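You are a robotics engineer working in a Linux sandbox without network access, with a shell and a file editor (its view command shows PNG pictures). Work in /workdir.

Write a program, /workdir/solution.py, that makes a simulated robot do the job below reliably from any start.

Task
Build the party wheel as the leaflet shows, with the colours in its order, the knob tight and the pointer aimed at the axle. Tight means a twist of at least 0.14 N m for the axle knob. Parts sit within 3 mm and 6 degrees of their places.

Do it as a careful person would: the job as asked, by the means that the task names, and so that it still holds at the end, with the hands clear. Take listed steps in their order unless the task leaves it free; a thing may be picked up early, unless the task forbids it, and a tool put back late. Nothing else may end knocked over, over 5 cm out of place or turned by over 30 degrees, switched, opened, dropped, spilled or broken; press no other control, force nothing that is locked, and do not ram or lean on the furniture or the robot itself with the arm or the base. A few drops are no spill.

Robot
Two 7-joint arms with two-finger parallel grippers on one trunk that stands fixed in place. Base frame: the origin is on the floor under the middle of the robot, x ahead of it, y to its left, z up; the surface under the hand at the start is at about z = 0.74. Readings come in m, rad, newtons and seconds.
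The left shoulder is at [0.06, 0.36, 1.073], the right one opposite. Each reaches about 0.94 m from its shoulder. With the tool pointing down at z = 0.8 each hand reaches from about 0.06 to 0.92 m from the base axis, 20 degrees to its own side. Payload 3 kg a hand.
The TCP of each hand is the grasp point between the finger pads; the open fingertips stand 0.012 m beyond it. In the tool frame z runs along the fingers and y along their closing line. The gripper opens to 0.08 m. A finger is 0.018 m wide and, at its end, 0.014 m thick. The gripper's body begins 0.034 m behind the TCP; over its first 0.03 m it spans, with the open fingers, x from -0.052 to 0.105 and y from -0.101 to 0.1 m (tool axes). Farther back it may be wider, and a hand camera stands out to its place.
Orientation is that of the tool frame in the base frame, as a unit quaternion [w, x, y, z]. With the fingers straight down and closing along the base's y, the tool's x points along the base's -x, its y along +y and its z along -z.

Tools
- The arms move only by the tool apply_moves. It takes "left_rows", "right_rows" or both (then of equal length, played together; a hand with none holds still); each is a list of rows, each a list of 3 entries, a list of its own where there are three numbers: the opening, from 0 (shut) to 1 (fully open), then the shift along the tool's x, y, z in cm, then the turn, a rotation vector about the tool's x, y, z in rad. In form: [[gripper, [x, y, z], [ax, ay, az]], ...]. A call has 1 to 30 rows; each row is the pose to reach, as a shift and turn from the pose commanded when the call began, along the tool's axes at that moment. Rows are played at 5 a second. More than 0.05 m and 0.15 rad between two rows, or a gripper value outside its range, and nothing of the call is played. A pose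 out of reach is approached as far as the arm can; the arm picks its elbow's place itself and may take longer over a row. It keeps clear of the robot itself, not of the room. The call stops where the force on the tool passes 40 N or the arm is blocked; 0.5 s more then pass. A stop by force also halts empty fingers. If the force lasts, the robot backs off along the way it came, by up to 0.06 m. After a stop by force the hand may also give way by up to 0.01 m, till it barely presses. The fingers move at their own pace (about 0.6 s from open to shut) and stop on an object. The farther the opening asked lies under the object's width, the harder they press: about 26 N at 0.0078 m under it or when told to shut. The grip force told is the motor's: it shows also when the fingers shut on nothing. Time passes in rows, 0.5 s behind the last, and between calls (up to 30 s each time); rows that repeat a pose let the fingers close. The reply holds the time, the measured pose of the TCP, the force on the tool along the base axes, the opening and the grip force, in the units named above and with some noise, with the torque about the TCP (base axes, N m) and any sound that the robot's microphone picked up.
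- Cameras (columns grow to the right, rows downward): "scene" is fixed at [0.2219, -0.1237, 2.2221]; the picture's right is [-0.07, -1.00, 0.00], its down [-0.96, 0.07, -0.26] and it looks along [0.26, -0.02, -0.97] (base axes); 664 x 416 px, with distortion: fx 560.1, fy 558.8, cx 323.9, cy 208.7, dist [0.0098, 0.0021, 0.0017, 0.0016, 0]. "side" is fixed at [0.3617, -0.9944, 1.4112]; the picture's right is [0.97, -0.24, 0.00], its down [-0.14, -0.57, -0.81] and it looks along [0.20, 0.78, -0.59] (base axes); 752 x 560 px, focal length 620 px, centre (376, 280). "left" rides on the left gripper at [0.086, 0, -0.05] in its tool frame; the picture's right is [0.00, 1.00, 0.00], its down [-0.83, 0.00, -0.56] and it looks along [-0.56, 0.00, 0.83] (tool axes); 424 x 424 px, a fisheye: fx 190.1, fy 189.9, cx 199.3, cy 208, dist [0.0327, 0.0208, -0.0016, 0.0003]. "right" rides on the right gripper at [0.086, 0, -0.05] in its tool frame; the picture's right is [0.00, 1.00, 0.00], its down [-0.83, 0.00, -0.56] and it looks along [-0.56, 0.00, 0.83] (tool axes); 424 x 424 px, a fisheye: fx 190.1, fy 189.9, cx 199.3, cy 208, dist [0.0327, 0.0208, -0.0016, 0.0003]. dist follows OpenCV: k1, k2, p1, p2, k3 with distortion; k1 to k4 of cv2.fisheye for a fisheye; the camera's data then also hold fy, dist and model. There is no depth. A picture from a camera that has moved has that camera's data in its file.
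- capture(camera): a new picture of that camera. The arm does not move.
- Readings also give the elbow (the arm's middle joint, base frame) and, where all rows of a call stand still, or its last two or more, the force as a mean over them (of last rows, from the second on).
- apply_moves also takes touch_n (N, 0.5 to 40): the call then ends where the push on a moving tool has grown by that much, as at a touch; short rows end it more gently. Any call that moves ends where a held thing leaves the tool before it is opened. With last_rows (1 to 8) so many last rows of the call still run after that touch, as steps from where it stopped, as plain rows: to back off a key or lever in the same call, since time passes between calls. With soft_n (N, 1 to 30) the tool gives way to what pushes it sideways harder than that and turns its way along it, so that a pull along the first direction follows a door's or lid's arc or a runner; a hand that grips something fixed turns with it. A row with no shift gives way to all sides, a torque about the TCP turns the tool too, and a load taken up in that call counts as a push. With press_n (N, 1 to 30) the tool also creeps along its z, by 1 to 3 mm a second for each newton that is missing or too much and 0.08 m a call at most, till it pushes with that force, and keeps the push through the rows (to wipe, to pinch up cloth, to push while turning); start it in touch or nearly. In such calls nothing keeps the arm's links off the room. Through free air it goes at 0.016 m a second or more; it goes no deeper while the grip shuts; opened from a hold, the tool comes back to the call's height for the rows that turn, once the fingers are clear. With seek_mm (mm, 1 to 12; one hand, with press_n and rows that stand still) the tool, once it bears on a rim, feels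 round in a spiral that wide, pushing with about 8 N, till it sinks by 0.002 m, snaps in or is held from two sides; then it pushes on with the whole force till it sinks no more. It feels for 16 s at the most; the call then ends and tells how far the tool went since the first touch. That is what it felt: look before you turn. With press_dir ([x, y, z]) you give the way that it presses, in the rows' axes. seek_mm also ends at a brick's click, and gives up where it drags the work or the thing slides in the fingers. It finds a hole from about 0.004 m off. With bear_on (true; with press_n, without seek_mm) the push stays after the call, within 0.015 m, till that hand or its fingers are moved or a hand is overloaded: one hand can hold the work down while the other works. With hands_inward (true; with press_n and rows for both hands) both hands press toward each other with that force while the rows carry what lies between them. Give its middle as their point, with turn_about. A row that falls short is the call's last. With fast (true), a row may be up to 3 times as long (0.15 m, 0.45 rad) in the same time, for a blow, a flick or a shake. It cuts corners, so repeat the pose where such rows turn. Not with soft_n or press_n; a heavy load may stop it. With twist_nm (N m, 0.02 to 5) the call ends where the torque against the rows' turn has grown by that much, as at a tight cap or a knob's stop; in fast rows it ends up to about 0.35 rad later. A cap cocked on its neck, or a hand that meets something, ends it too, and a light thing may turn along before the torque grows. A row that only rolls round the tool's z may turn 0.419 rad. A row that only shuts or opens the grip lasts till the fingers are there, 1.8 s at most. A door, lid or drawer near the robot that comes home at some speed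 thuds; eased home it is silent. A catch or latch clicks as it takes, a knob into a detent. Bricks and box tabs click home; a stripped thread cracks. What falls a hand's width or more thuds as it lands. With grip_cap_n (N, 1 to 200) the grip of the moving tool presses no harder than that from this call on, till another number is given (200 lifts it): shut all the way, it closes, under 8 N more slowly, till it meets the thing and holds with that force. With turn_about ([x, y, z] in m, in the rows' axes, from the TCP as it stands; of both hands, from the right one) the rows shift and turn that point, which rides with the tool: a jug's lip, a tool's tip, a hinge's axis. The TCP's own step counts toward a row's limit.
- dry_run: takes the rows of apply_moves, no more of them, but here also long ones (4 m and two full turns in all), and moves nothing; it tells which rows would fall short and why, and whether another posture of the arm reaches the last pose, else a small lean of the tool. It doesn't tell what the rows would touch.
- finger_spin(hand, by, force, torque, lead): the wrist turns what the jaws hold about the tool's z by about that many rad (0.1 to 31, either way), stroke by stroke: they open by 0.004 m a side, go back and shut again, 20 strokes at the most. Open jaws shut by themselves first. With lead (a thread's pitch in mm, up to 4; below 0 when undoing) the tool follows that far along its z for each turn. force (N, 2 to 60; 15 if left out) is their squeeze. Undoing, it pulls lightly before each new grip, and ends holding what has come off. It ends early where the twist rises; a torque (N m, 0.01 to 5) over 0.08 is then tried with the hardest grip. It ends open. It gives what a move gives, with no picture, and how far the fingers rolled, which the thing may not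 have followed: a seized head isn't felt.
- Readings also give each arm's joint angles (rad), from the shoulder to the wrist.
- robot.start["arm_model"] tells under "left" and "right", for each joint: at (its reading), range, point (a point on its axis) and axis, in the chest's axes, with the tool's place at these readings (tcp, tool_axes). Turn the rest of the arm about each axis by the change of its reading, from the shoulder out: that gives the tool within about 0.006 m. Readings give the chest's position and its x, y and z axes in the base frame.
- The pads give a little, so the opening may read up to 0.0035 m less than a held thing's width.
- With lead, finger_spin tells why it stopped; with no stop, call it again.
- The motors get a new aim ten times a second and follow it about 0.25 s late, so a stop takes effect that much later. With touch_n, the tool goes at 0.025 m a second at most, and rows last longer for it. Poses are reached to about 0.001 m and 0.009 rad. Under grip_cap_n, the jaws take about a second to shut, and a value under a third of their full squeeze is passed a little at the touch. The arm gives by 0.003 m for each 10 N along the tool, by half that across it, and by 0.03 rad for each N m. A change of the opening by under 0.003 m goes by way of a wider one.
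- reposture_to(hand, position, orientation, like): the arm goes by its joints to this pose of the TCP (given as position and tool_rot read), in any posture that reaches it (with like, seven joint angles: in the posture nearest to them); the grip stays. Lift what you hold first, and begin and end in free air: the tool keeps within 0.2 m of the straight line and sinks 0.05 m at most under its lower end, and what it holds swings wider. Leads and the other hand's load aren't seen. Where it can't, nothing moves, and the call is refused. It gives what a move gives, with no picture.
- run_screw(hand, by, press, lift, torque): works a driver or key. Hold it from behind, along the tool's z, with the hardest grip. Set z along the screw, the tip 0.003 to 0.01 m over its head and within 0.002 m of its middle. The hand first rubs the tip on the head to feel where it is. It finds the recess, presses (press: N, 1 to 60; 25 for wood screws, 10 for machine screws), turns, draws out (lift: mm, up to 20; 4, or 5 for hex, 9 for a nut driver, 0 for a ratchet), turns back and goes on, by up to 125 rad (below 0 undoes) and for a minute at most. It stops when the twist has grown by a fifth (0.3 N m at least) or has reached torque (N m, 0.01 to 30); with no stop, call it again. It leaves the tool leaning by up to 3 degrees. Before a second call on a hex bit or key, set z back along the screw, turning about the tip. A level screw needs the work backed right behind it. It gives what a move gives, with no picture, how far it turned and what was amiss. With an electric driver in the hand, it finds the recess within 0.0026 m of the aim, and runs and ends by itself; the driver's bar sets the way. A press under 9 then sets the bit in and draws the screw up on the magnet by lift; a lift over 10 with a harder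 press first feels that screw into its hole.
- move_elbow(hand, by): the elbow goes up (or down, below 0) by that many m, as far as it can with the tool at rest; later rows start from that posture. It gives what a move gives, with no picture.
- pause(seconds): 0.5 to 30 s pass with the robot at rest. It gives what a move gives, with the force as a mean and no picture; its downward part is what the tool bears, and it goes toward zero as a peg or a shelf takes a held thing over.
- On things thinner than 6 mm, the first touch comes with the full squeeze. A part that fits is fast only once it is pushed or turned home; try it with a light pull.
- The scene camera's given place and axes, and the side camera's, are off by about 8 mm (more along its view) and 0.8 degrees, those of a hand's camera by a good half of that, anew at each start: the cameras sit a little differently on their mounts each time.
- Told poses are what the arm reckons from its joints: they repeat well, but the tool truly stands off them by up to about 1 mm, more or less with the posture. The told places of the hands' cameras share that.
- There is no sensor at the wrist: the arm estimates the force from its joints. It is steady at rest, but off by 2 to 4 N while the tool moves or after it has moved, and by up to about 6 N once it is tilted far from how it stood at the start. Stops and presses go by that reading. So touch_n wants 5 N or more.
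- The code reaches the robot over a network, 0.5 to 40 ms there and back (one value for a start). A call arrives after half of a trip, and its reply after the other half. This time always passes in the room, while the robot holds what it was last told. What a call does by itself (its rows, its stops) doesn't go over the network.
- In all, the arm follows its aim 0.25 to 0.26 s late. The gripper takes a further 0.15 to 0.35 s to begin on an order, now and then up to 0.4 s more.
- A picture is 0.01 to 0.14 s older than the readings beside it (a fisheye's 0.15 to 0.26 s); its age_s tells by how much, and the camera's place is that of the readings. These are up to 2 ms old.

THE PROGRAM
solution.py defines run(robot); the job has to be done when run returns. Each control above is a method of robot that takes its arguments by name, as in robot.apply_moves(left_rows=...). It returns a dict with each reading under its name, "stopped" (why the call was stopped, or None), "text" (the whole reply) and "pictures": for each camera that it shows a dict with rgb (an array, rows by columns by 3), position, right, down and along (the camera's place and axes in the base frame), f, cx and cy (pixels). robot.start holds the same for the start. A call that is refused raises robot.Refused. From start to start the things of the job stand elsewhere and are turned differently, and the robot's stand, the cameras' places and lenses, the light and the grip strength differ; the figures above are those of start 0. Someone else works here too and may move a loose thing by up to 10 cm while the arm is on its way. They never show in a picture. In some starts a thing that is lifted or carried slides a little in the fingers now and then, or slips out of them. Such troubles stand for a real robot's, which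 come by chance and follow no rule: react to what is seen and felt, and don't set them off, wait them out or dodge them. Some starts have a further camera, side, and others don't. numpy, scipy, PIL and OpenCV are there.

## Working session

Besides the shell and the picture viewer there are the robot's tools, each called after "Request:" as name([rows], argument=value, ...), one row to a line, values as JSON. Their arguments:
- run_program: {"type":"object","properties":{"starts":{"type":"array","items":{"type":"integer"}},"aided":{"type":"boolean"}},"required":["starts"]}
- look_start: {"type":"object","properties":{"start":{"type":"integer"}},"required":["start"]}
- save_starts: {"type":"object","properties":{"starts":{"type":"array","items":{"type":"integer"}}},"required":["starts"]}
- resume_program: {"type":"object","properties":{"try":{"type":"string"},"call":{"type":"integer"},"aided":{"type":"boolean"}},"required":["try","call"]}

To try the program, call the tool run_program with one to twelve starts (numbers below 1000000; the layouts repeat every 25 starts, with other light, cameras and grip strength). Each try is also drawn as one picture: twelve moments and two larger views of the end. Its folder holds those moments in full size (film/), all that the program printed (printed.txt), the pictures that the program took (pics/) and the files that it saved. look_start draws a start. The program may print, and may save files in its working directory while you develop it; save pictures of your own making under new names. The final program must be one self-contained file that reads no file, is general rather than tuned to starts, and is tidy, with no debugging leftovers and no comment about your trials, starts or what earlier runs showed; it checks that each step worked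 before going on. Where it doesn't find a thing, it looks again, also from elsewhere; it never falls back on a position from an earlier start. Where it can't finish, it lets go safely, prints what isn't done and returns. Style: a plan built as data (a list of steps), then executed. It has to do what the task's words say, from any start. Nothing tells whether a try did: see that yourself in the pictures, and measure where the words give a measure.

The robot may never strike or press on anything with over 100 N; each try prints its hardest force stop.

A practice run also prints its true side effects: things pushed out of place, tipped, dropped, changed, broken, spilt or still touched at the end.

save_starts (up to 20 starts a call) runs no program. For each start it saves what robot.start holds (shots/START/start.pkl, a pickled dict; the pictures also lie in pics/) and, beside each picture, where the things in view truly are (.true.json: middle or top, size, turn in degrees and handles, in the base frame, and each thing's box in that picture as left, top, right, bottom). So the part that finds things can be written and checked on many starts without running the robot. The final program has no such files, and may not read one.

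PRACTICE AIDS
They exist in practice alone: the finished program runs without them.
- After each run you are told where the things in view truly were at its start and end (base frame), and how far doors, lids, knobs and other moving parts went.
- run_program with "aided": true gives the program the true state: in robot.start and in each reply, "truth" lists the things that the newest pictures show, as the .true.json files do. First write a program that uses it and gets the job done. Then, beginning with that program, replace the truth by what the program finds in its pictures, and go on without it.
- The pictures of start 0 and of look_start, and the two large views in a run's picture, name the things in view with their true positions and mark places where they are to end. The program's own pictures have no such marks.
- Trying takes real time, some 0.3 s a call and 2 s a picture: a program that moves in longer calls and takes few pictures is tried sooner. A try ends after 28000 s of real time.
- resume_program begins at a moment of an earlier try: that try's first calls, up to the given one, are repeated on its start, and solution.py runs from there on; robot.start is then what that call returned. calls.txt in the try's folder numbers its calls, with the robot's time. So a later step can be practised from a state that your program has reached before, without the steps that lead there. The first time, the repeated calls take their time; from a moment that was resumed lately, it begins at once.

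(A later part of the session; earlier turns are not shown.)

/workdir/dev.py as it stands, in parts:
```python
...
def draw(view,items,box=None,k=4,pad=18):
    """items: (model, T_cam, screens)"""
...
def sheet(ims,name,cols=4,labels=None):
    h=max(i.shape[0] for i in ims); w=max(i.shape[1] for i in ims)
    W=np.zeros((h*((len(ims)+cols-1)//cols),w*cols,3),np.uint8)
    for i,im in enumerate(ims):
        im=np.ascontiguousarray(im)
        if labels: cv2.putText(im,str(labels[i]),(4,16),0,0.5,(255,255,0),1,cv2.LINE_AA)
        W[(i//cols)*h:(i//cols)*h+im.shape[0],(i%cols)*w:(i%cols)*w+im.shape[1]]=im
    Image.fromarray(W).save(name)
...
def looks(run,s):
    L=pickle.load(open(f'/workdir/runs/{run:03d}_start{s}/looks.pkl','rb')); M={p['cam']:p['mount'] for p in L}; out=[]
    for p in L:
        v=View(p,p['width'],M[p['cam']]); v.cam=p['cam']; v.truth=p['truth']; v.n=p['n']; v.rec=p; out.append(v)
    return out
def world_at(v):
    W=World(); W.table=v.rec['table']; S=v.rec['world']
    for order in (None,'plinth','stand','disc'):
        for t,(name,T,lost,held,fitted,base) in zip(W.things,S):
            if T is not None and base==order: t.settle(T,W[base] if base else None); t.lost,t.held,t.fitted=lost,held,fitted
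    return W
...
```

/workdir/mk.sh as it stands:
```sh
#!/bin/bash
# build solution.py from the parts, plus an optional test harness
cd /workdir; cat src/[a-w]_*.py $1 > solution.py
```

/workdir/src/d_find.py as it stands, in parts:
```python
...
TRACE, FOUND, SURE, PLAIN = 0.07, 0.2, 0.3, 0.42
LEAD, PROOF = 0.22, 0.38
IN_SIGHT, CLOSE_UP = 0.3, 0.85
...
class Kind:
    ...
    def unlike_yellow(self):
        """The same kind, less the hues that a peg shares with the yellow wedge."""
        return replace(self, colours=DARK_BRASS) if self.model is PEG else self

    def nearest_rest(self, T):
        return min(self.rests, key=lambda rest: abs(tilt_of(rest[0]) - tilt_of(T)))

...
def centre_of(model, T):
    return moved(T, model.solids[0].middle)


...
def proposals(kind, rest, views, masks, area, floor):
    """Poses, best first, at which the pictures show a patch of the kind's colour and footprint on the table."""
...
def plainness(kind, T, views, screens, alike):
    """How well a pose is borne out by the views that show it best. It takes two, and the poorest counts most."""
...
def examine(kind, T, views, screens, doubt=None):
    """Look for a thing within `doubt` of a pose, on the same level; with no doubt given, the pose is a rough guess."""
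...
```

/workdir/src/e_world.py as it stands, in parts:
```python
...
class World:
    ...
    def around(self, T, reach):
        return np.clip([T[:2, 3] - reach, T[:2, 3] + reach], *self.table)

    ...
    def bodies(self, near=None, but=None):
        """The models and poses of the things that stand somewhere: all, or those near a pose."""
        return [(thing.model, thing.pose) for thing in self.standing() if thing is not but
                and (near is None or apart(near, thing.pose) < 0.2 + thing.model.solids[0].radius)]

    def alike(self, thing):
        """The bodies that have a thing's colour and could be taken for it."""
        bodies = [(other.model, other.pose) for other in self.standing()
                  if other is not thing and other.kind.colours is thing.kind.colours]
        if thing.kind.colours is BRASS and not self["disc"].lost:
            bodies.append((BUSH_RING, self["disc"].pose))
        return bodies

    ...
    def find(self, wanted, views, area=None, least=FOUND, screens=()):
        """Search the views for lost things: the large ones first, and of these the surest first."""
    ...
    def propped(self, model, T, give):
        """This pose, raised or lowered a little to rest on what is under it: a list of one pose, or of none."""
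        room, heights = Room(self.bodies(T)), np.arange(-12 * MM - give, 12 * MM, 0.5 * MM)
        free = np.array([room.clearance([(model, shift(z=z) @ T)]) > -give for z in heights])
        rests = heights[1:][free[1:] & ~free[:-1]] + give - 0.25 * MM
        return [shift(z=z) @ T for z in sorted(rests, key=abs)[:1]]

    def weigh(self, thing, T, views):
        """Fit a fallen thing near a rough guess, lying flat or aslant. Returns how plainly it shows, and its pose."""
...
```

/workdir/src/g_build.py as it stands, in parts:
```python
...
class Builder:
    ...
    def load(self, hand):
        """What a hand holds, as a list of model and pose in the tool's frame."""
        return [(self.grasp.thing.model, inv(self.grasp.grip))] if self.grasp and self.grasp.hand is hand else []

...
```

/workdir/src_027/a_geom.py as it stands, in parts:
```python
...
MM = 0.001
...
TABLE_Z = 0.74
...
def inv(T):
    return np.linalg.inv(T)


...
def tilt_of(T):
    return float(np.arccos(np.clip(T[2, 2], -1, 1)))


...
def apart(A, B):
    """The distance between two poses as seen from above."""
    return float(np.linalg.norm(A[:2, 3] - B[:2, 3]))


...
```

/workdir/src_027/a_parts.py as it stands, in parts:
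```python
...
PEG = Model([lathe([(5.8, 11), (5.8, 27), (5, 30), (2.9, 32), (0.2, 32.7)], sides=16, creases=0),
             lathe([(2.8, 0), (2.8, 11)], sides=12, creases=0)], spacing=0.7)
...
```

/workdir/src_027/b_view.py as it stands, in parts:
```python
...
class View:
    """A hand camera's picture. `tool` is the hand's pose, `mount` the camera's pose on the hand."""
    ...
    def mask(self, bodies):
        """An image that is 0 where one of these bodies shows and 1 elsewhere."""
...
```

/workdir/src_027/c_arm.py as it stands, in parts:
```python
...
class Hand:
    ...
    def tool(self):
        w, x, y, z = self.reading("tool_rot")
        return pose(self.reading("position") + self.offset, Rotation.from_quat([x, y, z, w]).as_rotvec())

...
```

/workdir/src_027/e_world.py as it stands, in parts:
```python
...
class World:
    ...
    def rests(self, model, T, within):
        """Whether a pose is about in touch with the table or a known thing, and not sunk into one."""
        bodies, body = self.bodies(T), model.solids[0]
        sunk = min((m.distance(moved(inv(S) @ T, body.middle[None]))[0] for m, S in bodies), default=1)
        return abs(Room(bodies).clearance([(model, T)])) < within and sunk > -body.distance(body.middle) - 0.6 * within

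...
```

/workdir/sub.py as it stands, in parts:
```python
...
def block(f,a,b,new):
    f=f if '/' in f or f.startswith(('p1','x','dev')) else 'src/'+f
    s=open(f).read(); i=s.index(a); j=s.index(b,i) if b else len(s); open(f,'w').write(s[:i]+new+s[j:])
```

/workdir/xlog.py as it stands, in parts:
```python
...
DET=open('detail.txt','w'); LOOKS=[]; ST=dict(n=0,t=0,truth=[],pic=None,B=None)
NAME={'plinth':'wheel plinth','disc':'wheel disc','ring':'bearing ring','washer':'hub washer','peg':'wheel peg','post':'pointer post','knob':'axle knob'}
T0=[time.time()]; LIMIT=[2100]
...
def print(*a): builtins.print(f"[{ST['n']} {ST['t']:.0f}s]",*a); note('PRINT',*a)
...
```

```bash
cd /workdir && cat dev.py && cat > q24.py <<'E'
from dev import *
P=pickle.load(open('/workdir/runs/022_start162/looks.pkl','rb')); M={p['cam']:p['mount'] for p in P}
for a,b in [(300,305),(306,319)]:
    V=[]
    for p in P:
        if a<=p['n']<=b: v=View(p,p['width'],M[p['cam']]); v.rec=p; V.append(v)
    W=world_at(V[-1]); t=[t for t in W.things if t.name=='peg' and not t.fitted and t.lost][0]
    print([ (x['centre'],x['tilt']) for x in V[-1].rec['truth'] if x['name']=='wheel peg'])
    print(len(V),[(v.rec['n'],v.rec['cam'],(1000*v.tool[:3,3]).round()) for v in V])
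    W.find([t],V,W.table,PLAIN); print('find',t.lost,1000*centre_of(t.model,t.pose))
E
OMP_NUM_THREADS=1 python q24.py
```

```text
import numpy as np, cv2, pickle, glob
from PIL import Image
np.set_printoptions(suppress=True,linewidth=200,precision=3)
for f in sorted(glob.glob('/workdir/src/[a-w]_*.py')): exec(compile(open(f).read(),f,'exec'))
from cam import load, start, truth
def draw(view,items,box=None,k=4,pad=18):
    """items: (model, T_cam, screens)"""
    P=[Sight(view,m,T,sc,most=400).lines(T)[0] for m,T,sc in items]
    A=np.concatenate(P)
    if box is None:
        if not len(A): A=np.array([[200,200.]])
        c=(A.min(0)+A.max(0))/2; r=(A.max(0)-A.min(0)).max()/2+pad
        box=(c[0]-r,c[1]-r,2*r)
    S=k if k>20 else int(box[2]*k); s=S/box[2]
    M=np.array([[s,0,-box[0]*s],[0,s,-box[1]*s]])
    im=cv2.warpAffine(np.clip(view.rgb*1.25,0,255).astype(np.uint8),M,(S,S),flags=cv2.INTER_CUBIC)
    for p in A:
        q=(p-box[:2])*s; cv2.circle(im,(int(round(q[0]*8)),int(round(q[1]*8))),6,(0,255,255),-1,cv2.LINE_AA,3)
    return im
def sheet(ims,name,cols=4,labels=None):
    h=max(i.shape[0] for i in ims); w=max(i.shape[1] for i in ims)
    W=np.zeros((h*((len(ims)+cols-1)//cols),w*cols,3),np.uint8)
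    for i,im in enumerate(ims):
        im=np.ascontiguousarray(im)
        if labels: cv2.putText(im,str(labels[i]),(4,16),0,0.5,(255,255,0),1,cv2.LINE_AA)
        W[(i//cols)*h:(i//cols)*h+im.shape[0],(i%cols)*w:(i%cols)*w+im.shape[1]]=im
    Image.fromarray(W).save(name)
def topview(view,T,half,res):
    g=np.arange(-half,half,res); X,Y=np.meshgrid(g,-g)
    P=moved(T,np.dstack([X,Y,0*X])*MM)
    uv=view.pixels(P).astype(np.float32)
    return np.clip(cv2.remap(view.rgb,uv,None,cv2.INTER_CUBIC)*1.25,0,255).astype(np.uint8)
def gridim(im,half,res,step=10):
    im=im.copy(); o=im.copy()
    for v in np.arange(-(half//step)*step,half,step):
        p=int(round((v+half)/res)); c=(255,255,255) if v else (255,0,0)
        cv2.line(o,(p,0),(p,len(im)),c,1); cv2.line(o,(0,p),(len(im),p),c,1)
    return cv2.addWeighted(im,0.75,o,0.25,0)
def coarse(view,model,T,r=10,yaws=(0,),step=1.0,screens=()):
    best=(-1,T); O=grid(r*MM,step*MM)
    for a in yaws:
        s,_=search(view,model,T@spin(a),O,screens)
        if s.max()>best[0]: best=(s.max(),pose(O[s.argmax()])@T@spin(a))
    return best
def aff(t,s):
    A=np.diag([*s,1.0]); A[:3,3]=np.array(t)*MM; return A
def rounded(l,w,h,r,at=(0,0),z0=0,**k):
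    pts=[]
    for a in np.radians([0,22.5,45,67.5,90]):
        for z in (z0+h-r+r*np.sin(a),z0+r-r*np.sin(a)):
            for c in oblong(l-2*r,w-2*r,at):
                for b in np.radians([0,30,60,90]): pts.append([*(c+np.sign(c-at)*r*np.cos(a)*np.array([np.cos(b),np.sin(b)])),z])
    return Solid(np.round(pts,6),**k)
def line_only(line):
    m=Model([prism(oblong(.01,.01),-50,-49.99,weight=0)],[line]); return m
def shape_fit(V,T0,pieces,mount_free=False,reaches=(4,3,2,1.5,1.5),pose_spread=(3,3,0.001,.05),mount0=None):
    """pieces: name -> (model, [placements], spread of tx,ty,tz,sx,sy,sz (sy<0: tied to sx)), scale about z=0 of model"""
    names=list(pieces); sp=[*(np.array(pose_spread[:3])*MM),pose_spread[3]]+([.005]*3+[.008]*3 if mount_free else [1e-9]*6)
    for n in names: sp+=[max(abs(v),1e-9) for v in pieces[n][2]]
    m0=V[0].mount if mount0 is None else mount0
    def parts(x):
        T=shift(*x[:3])@T0@spin(x[3]); out=[]
        for k,n in enumerate(names):
            y=x[10+6*k:16+6*k].copy()
            if pieces[n][2][4]<0: y[4]=y[3]
            for P in pieces[n][1]: out.append((pieces[n][0],T@P@aff(y[:3],1+y[3:])))
        return T,out
    def scene(x):
        M=m0@pose(x[4:7],x[7:10]); T,out=parts(x); E=[]
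        for v in V:
            C=inv(v.tool@M); W=[(m,C@A) for m,A in out]
            F=[(FINGER,inv(M)@f) for f in finger_poses(v.width)] if 'FINGER' in globals() else []
            E+=[(v,m,A,[w for w in W if w[1] is not A]+F) for m,A in W]
        return E
    x,s=adjust(scene,sp,reaches)
    T,out=parts(x); M=m0@pose(x[4:7],x[7:10])
    print('pose',(T[:3,3]*1000).round(2),np.degrees(yaw_of(T)).round(2),'mount',((inv(NOMINAL_MOUNT)@M)[:3,3]*1000).round(2),np.degrees(turn_of(inv(NOMINAL_MOUNT)@M)).round(3),'support',np.mean(s).round(3))
    for k,n in enumerate(names):
        y=x[10+6*k:16+6*k].copy()
        if pieces[n][2][4]<0: y[4]=y[3]
        m=pieces[n][0]; pts=m.points[m.rim_weight>0] if m.solids[0].weight==0 else m.corners
        c=moved(pieces[n][1][0]@aff(y[:3],1+y[3:]),pts)*1000
        print('  ',n,'min',c.min(0).round(2),'max',c.max(0).round(2),'size',(c.max(0)-c.min(0)).round(2),'mid',((c.max(0)+c.min(0))/2).round(2))
    E=scene(x); n=len(out)
    return T,M,[[(e[1],e[2],e[3]) for e in E[i*n:(i+1)*n]] for i in range(len(V))]
def log(s): return pickle.load(open(glob.glob(f'/workdir/runs/01[4-6]_start{s}/log.pkl')[0],'rb'))

def views(s):
    M=pickle.load(open('/workdir/mounts.pkl','rb'))[s]; out=[]
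    for p in log(s):
        v=View(p,p['width'],M[p['cam']]); v.cam=p['cam']; v.tag=p['tag']; v.truth=p['truth']; out.append(v)
    return out

def looks(run,s):
    L=pickle.load(open(f'/workdir/runs/{run:03d}_start{s}/looks.pkl','rb')); M={p['cam']:p['mount'] for p in L}; out=[]
    for p in L:
        v=View(p,p['width'],M[p['cam']]); v.cam=p['cam']; v.truth=p['truth']; v.n=p['n']; v.rec=p; out.append(v)
    return out
def world_at(v):
    W=World(); W.table=v.rec['table']; S=v.rec['world']
    for order in (None,'plinth','stand','disc'):
        for t,(name,T,lost,held,fitted,base) in zip(W.things,S):
            if T is not None and base==order: t.settle(T,W[base] if base else None); t.lost,t.held,t.fitted=lost,held,fitted
    return W
def at(L,n): return next(v for v in L if v.n>=n)
def show(v,W,k=2,only=None):
    C=inv(v.camera); items=[(t.model,C@t.pose,()) for t in W.things if t.place is not None and not t.lost and not t.held and (only is None or t.name in only)]
    h=v.rec['held']
    if h and h[1]==v.cam: items.append((KINDS[h[0]].model,C@v.tool@inv(h[2]),()))
    return draw(v,items,box=(0,0,424),k=k)
[([0.92, 0.279, 0.746], 90), ([0.554, 0.063, 0.793], 0), ([0.473, 0.019, 0.793], 0), ([0.631, -0.076, 0.794], 0), ([0.472, -0.074, 0.793], 0), ([0.551, -0.12, 0.793], 0)]
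3 [(301, 'left', array([806., 265., 939.])), (303, 'left', array([814., 237., 940.])), (305, 'left', array([808., 279., 940.]))]
find True [914.189 279.461 753.219]
[([0.92, 0.279, 0.746], 90), ([0.554, 0.063, 0.793], 0), ([0.473, 0.019, 0.793], 0), ([0.631, -0.076, 0.794], 0), ([0.472, -0.074, 0.793], 0), ([0.551, -0.12, 0.793], 0)]
6 [(309, 'right', array([684.,  65., 890.])), (311, 'right', array([704., -81., 889.])), (313, 'right', array([ 598., -184.,  891.])), (315, 'right', array([ 453., -155.,  890.])), (317, 'right', array([393., -18., 891.])), (319, 'right', array([470., 107., 889.]))]
find True [914.189 279.461 753.219]
```

```bash
cd /workdir && cat src/a_parts.py && cat > q24.py <<'E'
from dev import *
P=pickle.load(open('/workdir/runs/022_start162/looks.pkl','rb')); M={p['cam']:p['mount'] for p in P}
V=[]
for p in P:
    if 300<=p['n']<=305: v=View(p,p['width'],M[p['cam']]); v.rec=p; V.append(v)
W=world_at(V[-1]); t=[t for t in W.things if t.name=='peg' and not t.fitted and t.lost][0]
ims=[]
for kind in (t.kind,t.kind.unlike_yellow()):
    masks=[v.mask(W.bodies()) for v in V]
    for T in proposals(kind,kind.rests[1][0],V,masks,W.around(t.pose,0.1),TABLE_Z)[:1]:
        f=examine(kind,T,V,W.bodies(T))
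        print('prop',1000*centre_of(PEG,T),'ex',1000*centre_of(PEG,f.pose),f.score,f.certainty,f.edges,plainness(kind,f.pose,V,W.bodies(T),W.alike(t)))
        ims+=[draw(v,[(PEG,inv(v.camera)@f.pose,())],k=300) for v in V]
        val,S=W.weigh(t,T,V); print('weigh',val,1000*centre_of(PEG,S))
        ims+=[draw(v,[(PEG,inv(v.camera)@S,())],k=300) for v in V]
sheet(ims,'v/a.png',6)
E
OMP_NUM_THREADS=1 python q24.py
```

```text
# ---------------------------------------------------------------- the parts (mm, z up from each one's foot)

def rounded_board(length, width, height, radius):
    rings = []
    for angle in np.radians([0, 30, 60, 90]):
        bulge, rise = radius * np.cos(angle), radius * np.sin(angle)
        outline = (oblong(length - 2 * radius, width - 2 * radius)[:, None] + circle(bulge, 12)).reshape(-1, 2)
        rings += [level(outline, radius - rise), level(outline, height - radius + rise)]
    return Solid(np.concatenate(rings).round(6), weight=0.6)


SIXTHS = [spin(k * np.pi / 3) for k in range(6)]
AXLE_X, SOCKET_X, BUSH_RADIUS, POCKET_RADIUS = -30.6, 96.2, 91.7, 48.5
BUSHES = circle(BUSH_RADIUS, 6)
WEDGE_ARC = np.radians(np.linspace(-28, 28, 9))

PLINTH = Model([rounded_board(229.6, 148.8, 18, 3), prism(oblong(24.1, 24.1, (SOCKET_X, 0)), 18, 32, creases=1),
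                lathe([(4.8, 18), (4.8, 72)], (AXLE_X, 0), 16, weight=0.5),
                lathe([(3, 72), (3, 80)], (AXLE_X, 0), 16, weight=0.5)],
               [level(oblong(10.3, 10.3, (SOCKET_X, 0)), 32)], spacing=1.5)
RING = Model([lathe([(19.9, 0), (19.9, 10)], creases=1)], [level(circle(5.25), 10)])
DISC = Model([lathe([(99.8, 0), (99.8, 9)], sides=96, creases=0.3), lathe([(16, 9), (16, 36)], creases=0.7),
              *[lathe([(6.8, 9), (6.8, 21)], at, 16, creases=0.7) for at in BUSHES]],
             [level(circle(5.2), 36), *[level(circle(4, 16, at), 21) for at in BUSHES]], spacing=2)
RIM = Model(DISC.solids[:2], DISC.lines[:1], spacing=2)
BUSH_RING = Model(DISC.solids[2:], spacing=10)
WEDGE = Model([prism(np.r_[np.c_[78.8 * np.cos(WEDGE_ARC) - POCKET_RADIUS, 78.8 * np.sin(WEDGE_ARC)],
                           [(-30.3, 7.7), (-30.3, -7.7)]], 0, 7),
               prism(oblong(18.3, 8.8, (-2, 0)), 7, 21.7, weight=0.6, creases=0.7)])
PEG = Model([lathe([(5.8, 11), (5.8, 27), (5, 30), (2.9, 32), (0.2, 32.7)], sides=16, creases=0),
             lathe([(2.8, 0), (2.8, 11)], sides=12, creases=0)], spacing=0.7)
WASHER = Model([lathe([(19, 0), (19, 8)], creases=1)], [level(circle(5.4), 8)])
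KNOB = Model([lathe([(14.7, 4), (14.7, 17.2), (11, 19.6), (5, 21.3)], creases=0),
              lathe([(7, 0), (7, 4)], weight=0)])
POST = Model([prism(oblong(15.4, 15.4), 12, 58, creases=1), prism(oblong(7.8, 7.8), 58, 70, creases=1),
              prism(oblong(9.8, 9.8), 0, 12, creases=1)])
STAND = Model([prism(oblong(40.1, 40.1), 0, 17.4, creases=1)])
POINTER = Model([prism(np.array([(-23, 10), (-23, -10), (8.3, 10), (8.3, -10), (45.4, 0)]), 0, 10, creases=0.2)],
                [level(oblong(8.3, 8.3), 10)])
TABLE = Model([prism(oblong(850, 1300), -1, 0)], spacing=10)
RACK = Model([prism(oblong(32, 236), 0, 19, creases=0.7)])
PAGE = shift(z=3 * MM) @ pitch(np.radians(30))
LEAFLET = Model([prism(oblong(40, 420, (20, 0)), 0, 3, weight=0), prism(oblong(190, 420, (95, 0)), 0, 3, weight=0),
                 prism(oblong(2, 420, (1, 0)), 0, 298, creases=0).placed(PAGE)], spacing=4)
prop [915.999 277.284 745.8  ] ex [915.503 278.285 745.8  ] 0.273800809731402 0.273800809731402 0.273800809731402 0.6176164917583709
weigh 0.37123909026107915 [917.314 274.211 745.941]
prop [921.999 277.284 745.8  ] ex [915.503 278.285 745.8  ] 0.2737788701612419 0.2737788701612419 0.2737788701612419 0.5005356851066955
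weigh 0.37123909026107915 [917.314 274.211 745.941]
```

View /workdir/v/a.png

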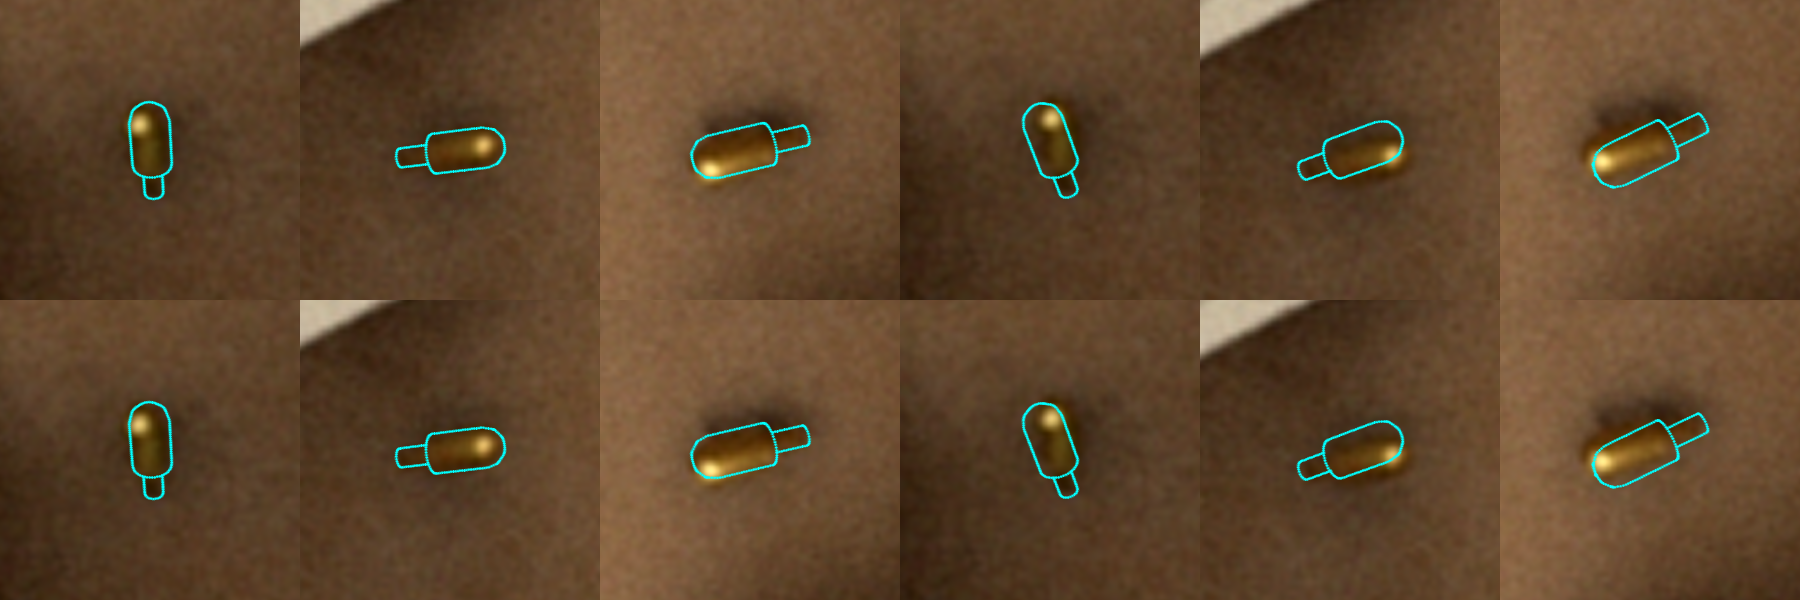

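```bash
cd /workdir && python - <<'E'
from sub import sub, block
block('src/e_world.py','        options = [(trust, S) for trust, R in','        return max(found, key=lambda lead: lead[0])','''        as_guessed = examine(kind, T, views, screens).pose
        options = [S for R in (as_guessed, flat, aslant) for S in self.propped(model, R, 1.5 * MM)]
        if thing.aim is not None and apart(aslant, thing.aim) < 8 * MM:
            options += [thing.aim, aslant]
        found = [(0.0, aslant)]
        for S in options:
            S = examine(kind, S, views, screens, 4 * MM).pose
            trust = 1.0 if abs(tilt_of(S) - tilt_of(kind.nearest_rest(S)[0])) < 0.01 else 0.85
            found.append((trust * plainness(kind, S, views, screens, self.alike(thing)), S))
''')
E
sed -n '/def weigh/,/def leads/p' src/e_world.py; cat sub.py; (OMP_NUM_THREADS=1 python q22.py a > /tmp/a.txt 2>&1 & OMP_NUM_THREADS=1 python q22.py b > /tmp/b.txt 2>&1; wait); cat /tmp/a.txt /tmp/b.txt
```

```text
    def weigh(self, thing, T, views):
        """Fit a fallen thing near a rough guess, lying flat or aslant. Returns how plainly it shows, and its pose."""
        kind, model, screens = thing.kind.unlike_yellow(), thing.model, self.bodies(T)
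        aslant = fit_fallen(kind, T, views, screens)
        flat = kind.at_rest(aslant)
        flat = pose(centre_of(model, aslant) - centre_of(model, flat)) @ flat
        as_guessed = examine(kind, T, views, screens).pose
        options = [S for R in (as_guessed, flat, aslant) for S in self.propped(model, R, 1.5 * MM)]
        if thing.aim is not None and apart(aslant, thing.aim) < 8 * MM:
            options += [thing.aim, aslant]
        found = [(0.0, aslant)]
        for S in options:
            S = examine(kind, S, views, screens, 4 * MM).pose
            trust = 1.0 if abs(tilt_of(S) - tilt_of(kind.nearest_rest(S)[0])) < 0.01 else 0.85
            found.append((trust * plainness(kind, S, views, screens, self.alike(thing)), S))
        return max(found, key=lambda lead: lead[0])

    def leads(self, thing, views, area):
def sub(f,a,b,n=1):
    f=f if '/' in f or f.startswith(('e5','p1','x','dev')) else 'src/'+f
    s=open(f).read(); assert a in s,(f,a); open(f,'w').write(s.replace(a,b) if n==0 else s.replace(a,b,n))
def block(f,a,b,new):
    f=f if '/' in f or f.startswith(('p1','x','dev')) else 'src/'+f
    s=open(f).read(); i=s.index(a); j=s.index(b,i) if b else len(s); open(f,'w').write(s[:i]+new+s[j:])
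214 ring 33 2 2s [('0.73', [513.7, 17.5, 22.8], 0), ('0.27', [710.6, 177.4, 41.5], 24), ('0.23', [393.9, 93.0, 36.8], 0)]
214 ring 33 8 6s [('0.80', [516.2, 16.2, 22.8], 0), ('0.14', [392.3, 92.9, 37.0], 0), ('0.01', [715.9, 209.8, 36.8], 0)]
162 peg 300 3 6s [('0.50', [915.7, 278.2, 5.6], 90), ('0.21', [1044.9, 173.1, 8.8], 90), ('0.02', [1016.9, 209.7, 20.3], 0)]
162 peg 306 6 6s [('0.21', [799.6, 194.5, 24.1], 90), ('0.15', [799.2, 210.8, 39.3], 4), ('0.05', [758.8, 296.9, 18.1], 37)]
153 pointer 374 3 20s [('0.71', [578.4, -27.8, 80.5], 0), ('0.48', [549.2, -51.1, 23.1], 0), ('0.27', [618.0, -50.7, 42.3], 30)]
153 pointer 374 9 30s [('0.67', [578.4, -27.8, 80.5], 0), ('0.43', [470.9, -126.6, 4.8], 0), ('0.26', [608.5, -72.6, 32.0], 0)]
153 pointer 374 3 17s [('0.48', [549.2, -51.1, 23.1], 0), ('0.27', [618.0, -50.7, 42.3], 30), ('0.24', [546.6, -28.3, 36.8], 0)]
153 pointer 374 9 23s [('0.43', [470.9, -126.6, 4.8], 0), ('0.26', [608.5, -72.6, 32.0], 0), ('0.26', [539.8, -56.2, 31.8], 0)]
153 pointer 381 3 16s [('0.68', [497.2, -191.9, 49.0], 0), ('0.30', [523.9, -38.2, 42.3], 0), ('0.00', [551.0, -54.9, 32.6], 10)]
153 pointer 403 3 16s [('0.71', [484.0, -160.5, 49.2], 0), ('0.39', [595.2, -40.6, 38.3], 24), ('0.00', [470.7, -143.2, 16.7], 28)]
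162 peg 325 3 17s [('0.55', [610.0, -15.1, 64.3], 0), ('0.44', [761.4, -178.0, 12.5], 61), ('0.36', [787.8, -181.4, 22.6], 90)]
162 peg 345 3 20s [('0.65', [575.2, -93.3, 64.4], 0), ('0.21', [590.6, -96.2, 50.0], 90), ('0.18', [497.5, -136.8, 64.5], 90)]
162 peg 367 3 17s [('0.69', [475.2, -21.3, 57.3], 0), ('0.66', [475.2, -21.3, 57.6], 0), ('0.22', [502.4, -17.0, 42.9], 90)]
162 peg 391 3 17s [('0.53', [475.3, -136.9, 64.8], 0), ('0.25', [522.8, -230.9, 37.7], 90), ('0.13', [470.2, -124.8, 49.8], 90)]
162 peg 439 3 17s [('0.49', [476.0, -137.7, 64.5], 0), ('0.30', [530.5, -229.0, 38.0], 90), ('0.21', [461.6, -130.1, 49.6], 90)]
162 peg 445 9 23s [('0.54', [476.6, -138.1, 64.3], 0), ('0.12', [471.0, -125.5, 49.6], 90), ('0.09', [531.4, -238.7, 37.6], 90)]
162 peg 463 3 17s [('0.71', [476.2, -138.1, 64.3], 0), ('0.13', [464.4, -128.7, 49.8], 90), ('0.13', [530.4, -224.5, 52.3], 0)]
162 peg 602 3 19s [('0.60', [476.2, -137.8, 64.3], 0), ('0.17', [526.9, -229.7, 37.9], 90), ('0.14', [418.3, -114.5, 13.8], 90)]
```

```bash
cd /workdir && sed -i 's/^LEAD, PROOF = 0.22, 0.38/LEAD, PROOF = 0.22, 0.42/' src/d_find.py && grep -n "LEAD, PROOF" src/d_find.py && ./mk.sh && python lint.py && ./mk.sh xlog.py && rm -rf src_028 && cp -r src src_028 && python -c "import ast;ast.parse(open('solution.py').read())" && echo ok
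```

```text
7:LEAD, PROOF = 0.22, 0.42
unused ['numpy', '__getitem__']
undefined set()
ok
```

Request:
run_program(starts=[215,216,217,219,220,222], aided=true)

```text
start 215: the program ran to its end; ended at 812 s after 384 calls; force stops 0; side effects: none; picture: runs/028_start215/film.png
truly, at the start (base frame, m): wheel plinth middle [0.559, -0.076, 0.78], turned -85.0 degrees; bearing ring middle [0.919, 0.248, 0.745], turned 144.0 degrees; wheel disc middle [0.546, 0.228, 0.758], turned 0.0 degrees; red wedge middle [0.715, -0.23, 0.751], turned -105.0 degrees; wheel peg middle [0.684, 0.077, 0.756], turned 148.0 degrees; yellow wedge middle [0.738, -0.441, 0.751], turned -40.0 degrees; wheel peg middle [0.665, 0.021, 0.756], turned 89.0 degrees; blue wedge middle [0.524, -0.26, 0.751], turned -105.0 degrees; wheel peg middle [0.711, 0.251, 0.756], turned -34.0 degrees; orange wedge middle [0.538, -0.391, 0.751], turned -173.0 degrees; wheel peg middle [0.566, 0.359, 0.756], turned 29.0 degrees; green wedge middle [0.799, -0.558, 0.751], turned -140.0 degrees; wheel peg middle [0.708, 0.345, 0.756], turned -140.0 degrees; purple wedge middle [0.57, -0.609, 0.751], turned 62.0 degrees; wheel peg middle [0.841, 0.137, 0.756], turned 30.0 degrees; hub washer middle [0.697, 0.166, 0.744], turned 137.0 degrees
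truly, at the end (base frame, m): wheel plinth middle [0.559, -0.076, 0.78], turned -85.0 degrees; bearing ring middle [0.557, -0.046, 0.763], turned -121.0 degrees; wheel disc middle [0.557, -0.046, 0.786], turned -24.0 degrees; red wedge middle [0.509, -0.051, 0.788], turned -84.0 degrees; wheel peg middle [0.482, -0.101, 0.793], turned 141.0 degrees; yellow wedge middle [0.537, -0.09, 0.788], turned -24.0 degrees; wheel peg middle [0.547, 0.045, 0.793], turned 155.0 degrees; blue wedge middle [0.585, -0.084, 0.788], turned 36.0 degrees; wheel peg middle [0.641, -0.083, 0.793], turned -44.0 degrees; orange wedge middle [0.605, -0.04, 0.788], turned 96.0 degrees; wheel peg middle [0.473, -0.009, 0.793], turned 8.0 degrees; green wedge middle [0.576, -0.001, 0.788], turned 156.0 degrees; wheel peg middle [0.567, -0.137, 0.793], turned 176.0 degrees; purple wedge middle [0.528, -0.007, 0.788], turned -144.0 degrees; wheel peg middle [0.631, 0.008, 0.793], turned 171.0 degrees; hub washer middle [0.556, -0.046, 0.808], turned 113.0 degrees
[131 240s] moved yellow wedge 79 err[-0.6  0.4 -0.1] tilt 0
[259 442s] sits peg True 0.35/0.8 0.34/5.3 0.31/1.9 0.30/2.1 err[-1.1  0.4  0.8] tilt 0
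[271 460s] slid peg 3.8 err[-0.3 -0.5 -1.3] tilt 0 vs 8
[382 806s] The party wheel is built.
[384 812s] cpu 116

start 216: the program ran to its end; ended at 839 s after 400 calls; force stops 0; side effects: none; picture: runs/028_start216/film.png
truly, at the start (base frame, m): wheel plinth middle [0.538, -0.184, 0.78], turned -25.0 degrees; bearing ring middle [0.772, -0.074, 0.745], turned -55.0 degrees; wheel disc middle [0.549, 0.148, 0.758], turned -92.0 degrees; red wedge middle [0.609, -0.409, 0.751], turned -91.0 degrees; wheel peg middle [0.828, -0.049, 0.756], turned -96.0 degrees; yellow wedge middle [0.748, -0.664, 0.751], turned -18.0 degrees; wheel peg middle [0.659, -0.03, 0.756], turned -27.0 degrees; blue wedge middle [0.493, -0.403, 0.751], turned -53.0 degrees; wheel peg middle [0.65, 0.28, 0.756], turned 3.0 degrees; orange wedge middle [0.645, -0.654, 0.751], turned 93.0 degrees; wheel peg middle [0.753, 0.243, 0.756], turned 84.0 degrees; green wedge middle [0.637, -0.549, 0.751], turned 100.0 degrees; wheel peg middle [0.866, 0.193, 0.756], turned -131.0 degrees; purple wedge middle [0.5, -0.607, 0.751], turned 12.0 degrees; wheel peg middle [0.826, 0.011, 0.756], turned -81.0 degrees; hub washer middle [0.574, -0.023, 0.744], turned 134.0 degrees
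truly, at the end (base frame, m): wheel plinth middle [0.535, -0.186, 0.78], turned -25.0 degrees; bearing ring middle [0.507, -0.173, 0.763], turned -38.0 degrees; wheel disc middle [0.507, -0.173, 0.786], turned -88.0 degrees; red wedge middle [0.485, -0.215, 0.788], turned -28.0 degrees; wheel peg middle [0.504, -0.081, 0.793], turned 175.0 degrees; yellow wedge middle [0.533, -0.214, 0.788], turned 32.0 degrees; wheel peg middle [0.585, -0.124, 0.793], turned -24.0 degrees; blue wedge middle [0.555, -0.172, 0.788], turned 92.0 degrees; wheel peg middle [0.43, -0.221, 0.793], turned -24.0 degrees; orange wedge middle [0.531, -0.13, 0.788], turned 153.0 degrees; wheel peg middle [0.511, -0.265, 0.793], turned 40.0 degrees; green wedge middle [0.482, -0.131, 0.788], turned -148.0 degrees; wheel peg middle [0.589, -0.217, 0.793], turned -135.0 degrees; purple wedge middle [0.46, -0.175, 0.788], turned -88.0 degrees; wheel peg middle [0.426, -0.13, 0.793], turned -34.0 degrees; hub washer middle [0.508, -0.173, 0.808], turned 109.0 degrees
[82 161s] slid blue wedge 2.1 err[ 0.9 -0.9  1.1] tilt 4 vs 4
[161 273s] slid orange wedge 2.4 err[0.9 0.1 1.4] tilt 3 vs 4
[252 422s] sits peg True 0.48/0.8 0.41/1.6 0.51/0.5 0.51/0.6 err[-0.6  0.1  0.9] tilt 0
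[310 511s] moved washer 50 err[-18.9  -2.5   0. ] tilt 0
[314 523s] moved washer 21 err[ 1.9 -0.2  0. ] tilt 0
[398 833s] The party wheel is built.
[400 839s] cpu 108

start 217: the program ran to its end; ended at 905 s after 424 calls; force stops 0; side effects: none; picture: runs/028_start217/film.png
truly, at the start (base frame, m): wheel plinth middle [0.584, -0.036, 0.78], turned -129.0 degrees; bearing ring middle [0.835, -0.101, 0.745], turned -120.0 degrees; wheel disc middle [0.534, 0.279, 0.758], turned 11.0 degrees; red wedge middle [0.72, -0.252, 0.751], turned -85.0 degrees; wheel peg middle [0.791, 0.248, 0.756], turned 34.0 degrees; yellow wedge middle [0.563, -0.242, 0.751], turned 159.0 degrees; wheel peg middle [0.713, 0.151, 0.756], turned 160.0 degrees; blue wedge middle [0.683, -0.542, 0.751], turned -82.0 degrees; wheel peg middle [0.79, 0.032, 0.756], turned 125.0 degrees; orange wedge middle [0.684, -0.413, 0.751], turned 16.0 degrees; wheel peg middle [0.746, 0.124, 0.756], turned 161.0 degrees; green wedge middle [0.569, -0.386, 0.751], turned 84.0 degrees; wheel peg middle [0.824, 0.052, 0.756], turned 149.0 degrees; purple wedge middle [0.44, -0.442, 0.751], turned -156.0 degrees; wheel peg middle [0.887, -0.071, 0.756], turned 14.0 degrees; hub washer middle [0.835, -0.019, 0.744], turned 85.0 degrees
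truly, at the end (base frame, m): wheel plinth middle [0.583, -0.036, 0.78], turned -129.0 degrees; bearing ring middle [0.602, -0.012, 0.763], turned 141.0 degrees; wheel disc middle [0.602, -0.012, 0.786], turned -7.0 degrees; red wedge middle [0.563, 0.018, 0.788], turned -127.0 degrees; wheel peg middle [0.658, 0.062, 0.793], turned -64.0 degrees; yellow wedge middle [0.557, -0.03, 0.788], turned -67.0 degrees; wheel peg middle [0.694, -0.023, 0.793], turned 164.0 degrees; blue wedge middle [0.596, -0.059, 0.788], turned -7.0 degrees; wheel peg middle [0.547, -0.085, 0.793], turned 162.0 degrees; orange wedge middle [0.64, -0.04, 0.788], turned 53.0 degrees; wheel peg middle [0.567, 0.073, 0.793], turned -132.0 degrees; green wedge middle [0.647, 0.008, 0.788], turned 113.0 degrees; wheel peg middle [0.638, -0.096, 0.793], turned -173.0 degrees; purple wedge middle [0.609, 0.037, 0.788], turned 173.0 degrees; wheel peg middle [0.511, 0.0, 0.793], turned -37.0 degrees; hub washer middle [0.603, -0.012, 0.808], turned -12.0 degrees
[196 349s] sits peg True 0.25/0.3 0.25/0.3 0.42/0.6 0.41/0.6 err[0.7 0.1 0.9] tilt 0
[252 436s] sits peg True 0.48/1.0 0.46/1.1 0.54/0.5 0.54/0.5 err[ 1.1 -0.6  0.9] tilt 0
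[273 477s] sits peg True 0.51/0.7 0.51/0.7 0.57/0.6 0.57/0.5 err[0.5 0.9 0.9] tilt 0
[366 796s] pointer onto the post: the right arm stopped: stopped in row 16 (right hand): the held thing left the tool; the commanded pose is now the measured one
[366 796s] pointer onto the post: the pointer slipped out of the fingers
[369 798s] found pointer [ 672.9 -266.5    0. ] tilt 0 
[376 809s] pointer onto the post: the fingers did not close on the pointer as they should
[389 850s] found pointer [ 666.9 -262.3    6.5] tilt 36 
[390 850s] tow pointer
[401 872s] found pointer [ 643.8 -197.7    0. ] tilt 0 
[422 899s] The party wheel is built.
[424 905s] cpu 139

start 219: the program ran to its end; ended at 869 s after 402 calls; force stops 0; side effects: spin pointer is still touched; picture: runs/028_start219/film.png
truly, at the start (base frame, m): wheel plinth middle [0.442, -0.127, 0.78], turned -148.0 degrees; bearing ring middle [0.629, -0.01, 0.745], turned -51.0 degrees; wheel disc middle [0.497, 0.242, 0.758], turned 79.0 degrees; red wedge middle [0.671, -0.294, 0.751], turned -163.0 degrees; wheel peg middle [0.705, -0.005, 0.756], turned -70.0 degrees; yellow wedge middle [0.578, -0.31, 0.751], turned -90.0 degrees; wheel peg middle [0.783, -0.013, 0.756], turned 141.0 degrees; blue wedge middle [0.818, -0.537, 0.751], turned 166.0 degrees; wheel peg middle [0.682, 0.103, 0.756], turned -145.0 degrees; orange wedge middle [0.798, -0.33, 0.751], turned -30.0 degrees; wheel peg middle [0.551, 0.054, 0.756], turned 100.0 degrees; green wedge middle [0.402, -0.462, 0.751], turned -41.0 degrees; wheel peg middle [0.622, -0.065, 0.756], turned 10.0 degrees; purple wedge middle [0.554, -0.497, 0.751], turned -13.0 degrees; wheel peg middle [0.486, 0.048, 0.756], turned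 -95.0 degrees; hub washer middle [0.504, -0.353, 0.744], turned 86.0 degrees
truly, at the end (base frame, m): wheel plinth middle [0.441, -0.127, 0.78], turned -148.0 degrees; bearing ring middle [0.467, -0.111, 0.763], turned -65.0 degrees; wheel disc middle [0.468, -0.111, 0.786], turned 31.0 degrees; red wedge middle [0.443, -0.069, 0.788], turned -149.0 degrees; wheel peg middle [0.387, -0.067, 0.793], turned -55.0 degrees; yellow wedge middle [0.42, -0.112, 0.788], turned -89.0 degrees; wheel peg middle [0.47, -0.202, 0.793], turned 68.0 degrees; blue wedge middle [0.445, -0.153, 0.788], turned -29.0 degrees; wheel peg middle [0.466, -0.019, 0.793], turned -160.0 degrees; orange wedge middle [0.492, -0.151, 0.788], turned 31.0 degrees; wheel peg middle [0.549, -0.155, 0.793], turned 133.0 degrees; green wedge middle [0.517, -0.11, 0.788], turned 92.0 degrees; wheel peg middle [0.389, -0.159, 0.793], turned -124.0 degrees; purple wedge middle [0.492, -0.067, 0.788], turned 151.0 degrees; wheel peg middle [0.546, -0.063, 0.793], turned -154.0 degrees; hub washer middle [0.467, -0.111, 0.808], turned 148.0 degrees
[388 843s] pointer onto the post: the pointer does not go in
[403 868s] Traceback (most recent call last):
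  File "solution.py", line 2105, in run
    try: _run(robot)
         ~~~~^^^^^^^
  File "solution.py", line 1991, in run
    builder.carry_out(step)
    ~~~~~~~~~~~~~~~~~^^^^^^
  File "solution.py", line 1947, in carry_out
    act(step, grasp, goal)
    ~~~^^^^^^^^^^^^^^^^^^^
  File "solution.py", line 1855, in fit_in
    self.pick(grasp)
    ~~~~~~~~~^^^^^^^
  File "solution.py", line 1739, in pick
    hand.move(HOVER @ tool, stride=0.017)
    ~~~~~~~~~^^^^^^^^^^^^^^^^^^^^^^^^^^^^
  File "solution.py", line 610, in move
    stopped = self.play(poses + poses[-1:])
  File "solution.py", line 603, in play
    stopped = self.call("apply_moves", **self.rows(part), **options)["stopped"]
              ~~~~~~~~~^^^^^^^^^^^^^^^^^^^^^^^^^^^^^^^^^^^^^^^^^^^^^
  File "solution.py", line 2013, in call
    if time.time()-T0[0]>LIMIT[0]: raise SystemError('real-time limit')
                                   ^^^^^^^^^^^^^^^^^^^^^^^^^^^^^^^^^^^^
SystemError: real-time limit

[403 868s] cpu 114

start 220: the program ran to its end; ended at 825 s after 389 calls; force stops 0; side effects: none; picture: runs/028_start220/film.png
truly, at the start (base frame, m): wheel plinth middle [0.477, -0.222, 0.78], turned -31.0 degrees; bearing ring middle [0.743, -0.161, 0.745], turned -156.0 degrees; wheel disc middle [0.591, 0.184, 0.758], turned -85.0 degrees; red wedge middle [0.789, -0.495, 0.751], turned -58.0 degrees; wheel peg middle [0.721, 0.132, 0.756], turned 3.0 degrees; yellow wedge middle [0.659, -0.452, 0.751], turned -114.0 degrees; wheel peg middle [0.836, 0.101, 0.756], turned 59.0 degrees; blue wedge middle [0.666, -0.673, 0.751], turned 101.0 degrees; wheel peg middle [0.666, -0.101, 0.756], turned 40.0 degrees; orange wedge middle [0.424, -0.482, 0.751], turned -170.0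 degrees; wheel peg middle [0.854, 0.319, 0.756], turned 104.0 degrees; green wedge middle [0.781, -0.608, 0.751], turned -161.0 degrees; wheel peg middle [0.748, 0.174, 0.756], turned -68.0 degrees; purple wedge middle [0.554, -0.556, 0.751], turned -170.0 degrees; wheel peg middle [0.752, -0.302, 0.756], turned 106.0 degrees; hub washer middle [0.589, -0.016, 0.744], turned 100.0 degrees
truly, at the end (base frame, m): wheel plinth middle [0.454, -0.129, 0.78], turned -30.0 degrees; bearing ring middle [0.427, -0.114, 0.763], turned -142.0 degrees; wheel disc middle [0.428, -0.113, 0.786], turned -91.0 degrees; red wedge middle [0.403, -0.154, 0.788], turned -31.0 degrees; wheel peg middle [0.35, -0.065, 0.793], turned -27.0 degrees; yellow wedge middle [0.451, -0.155, 0.788], turned 28.0 degrees; wheel peg middle [0.506, -0.161, 0.793], turned 119.0 degrees; blue wedge middle [0.477, -0.114, 0.788], turned 89.0 degrees; wheel peg middle [0.43, -0.021, 0.793], turned 53.0 degrees; orange wedge middle [0.453, -0.071, 0.788], turned 149.0 degrees; wheel peg middle [0.425, -0.205, 0.793], turned 118.0 degrees; green wedge middle [0.404, -0.07, 0.788], turned -152.0 degrees; wheel peg middle [0.347, -0.157, 0.793], turned -177.0 degrees; purple wedge middle [0.379, -0.112, 0.788], turned -92.0 degrees; wheel peg middle [0.509, -0.069, 0.793], turned 134.0 degrees; hub washer middle [0.428, -0.113, 0.808], turned 129.0 degrees
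[32 69s] moved plinth 100 err[1.1 1.6 0. ] tilt 0
[388 821s] The party wheel is built.
[389 825s] cpu 104

start 222: the program ran to its end; ended at 806 s after 390 calls; force stops 0; side effects: none; picture: runs/028_start222/film.png
truly, at the start (base frame, m): wheel plinth middle [0.573, -0.116, 0.78], turned -149.0 degrees; bearing ring middle [0.852, -0.047, 0.745], turned -133.0 degrees; wheel disc middle [0.604, 0.314, 0.758], turned -112.0 degrees; red wedge middle [0.795, -0.511, 0.751], turned -88.0 degrees; wheel peg middle [0.699, 0.071, 0.756], turned 90.0 degrees; yellow wedge middle [0.516, -0.372, 0.751], turned -100.0 degrees; wheel peg middle [0.491, 0.07, 0.756], turned -28.0 degrees; blue wedge middle [0.717, -0.343, 0.751], turned -127.0 degrees; wheel peg middle [0.737, 0.038, 0.756], turned 159.0 degrees; orange wedge middle [0.824, -0.283, 0.751], turned 12.0 degrees; wheel peg middle [0.899, 0.249, 0.756], turned -136.0 degrees; green wedge middle [0.668, -0.562, 0.751], turned 24.0 degrees; wheel peg middle [0.775, 0.082, 0.756], turned -16.0 degrees; purple wedge middle [0.479, -0.521, 0.751], turned 136.0 degrees; wheel peg middle [0.654, 0.157, 0.756], turned -132.0 degrees; hub washer middle [0.619, 0.079, 0.744], turned 128.0 degrees
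truly, at the end (base frame, m): wheel plinth middle [0.573, -0.116, 0.78], turned -149.0 degrees; bearing ring middle [0.599, -0.1, 0.763], turned 92.0 degrees; wheel disc middle [0.599, -0.1, 0.786], turned -149.0 degrees; red wedge middle [0.575, -0.058, 0.788], turned -149.0 degrees; wheel peg middle [0.519, -0.054, 0.793], turned 77.0 degrees; yellow wedge middle [0.551, -0.1, 0.788], turned -89.0 degrees; wheel peg middle [0.678, -0.052, 0.793], turned -43.0 degrees; blue wedge middle [0.575, -0.141, 0.788], turned -29.0 degrees; wheel peg middle [0.598, -0.007, 0.793], turned 174.0 degrees; orange wedge middle [0.624, -0.141, 0.788], turned 31.0 degrees; wheel peg middle [0.679, -0.144, 0.793], turned -120.0 degrees; green wedge middle [0.647, -0.099, 0.788], turned 91.0 degrees; wheel peg middle [0.52, -0.146, 0.793], turned -74.0 degrees; purple wedge middle [0.624, -0.057, 0.788], turned 151.0 degrees; wheel peg middle [0.6, -0.191, 0.793], turned -148.0 degrees; hub washer middle [0.599, -0.1, 0.808], turned 114.0 degrees
[287 480s] sits peg True 0.55/0.5 0.55/0.6 0.51/1.2 0.51/1.2 err[-1.  -1.5  0.8] tilt 0
[388 800s] The party wheel is built.
[390 806s] cpu 117
```

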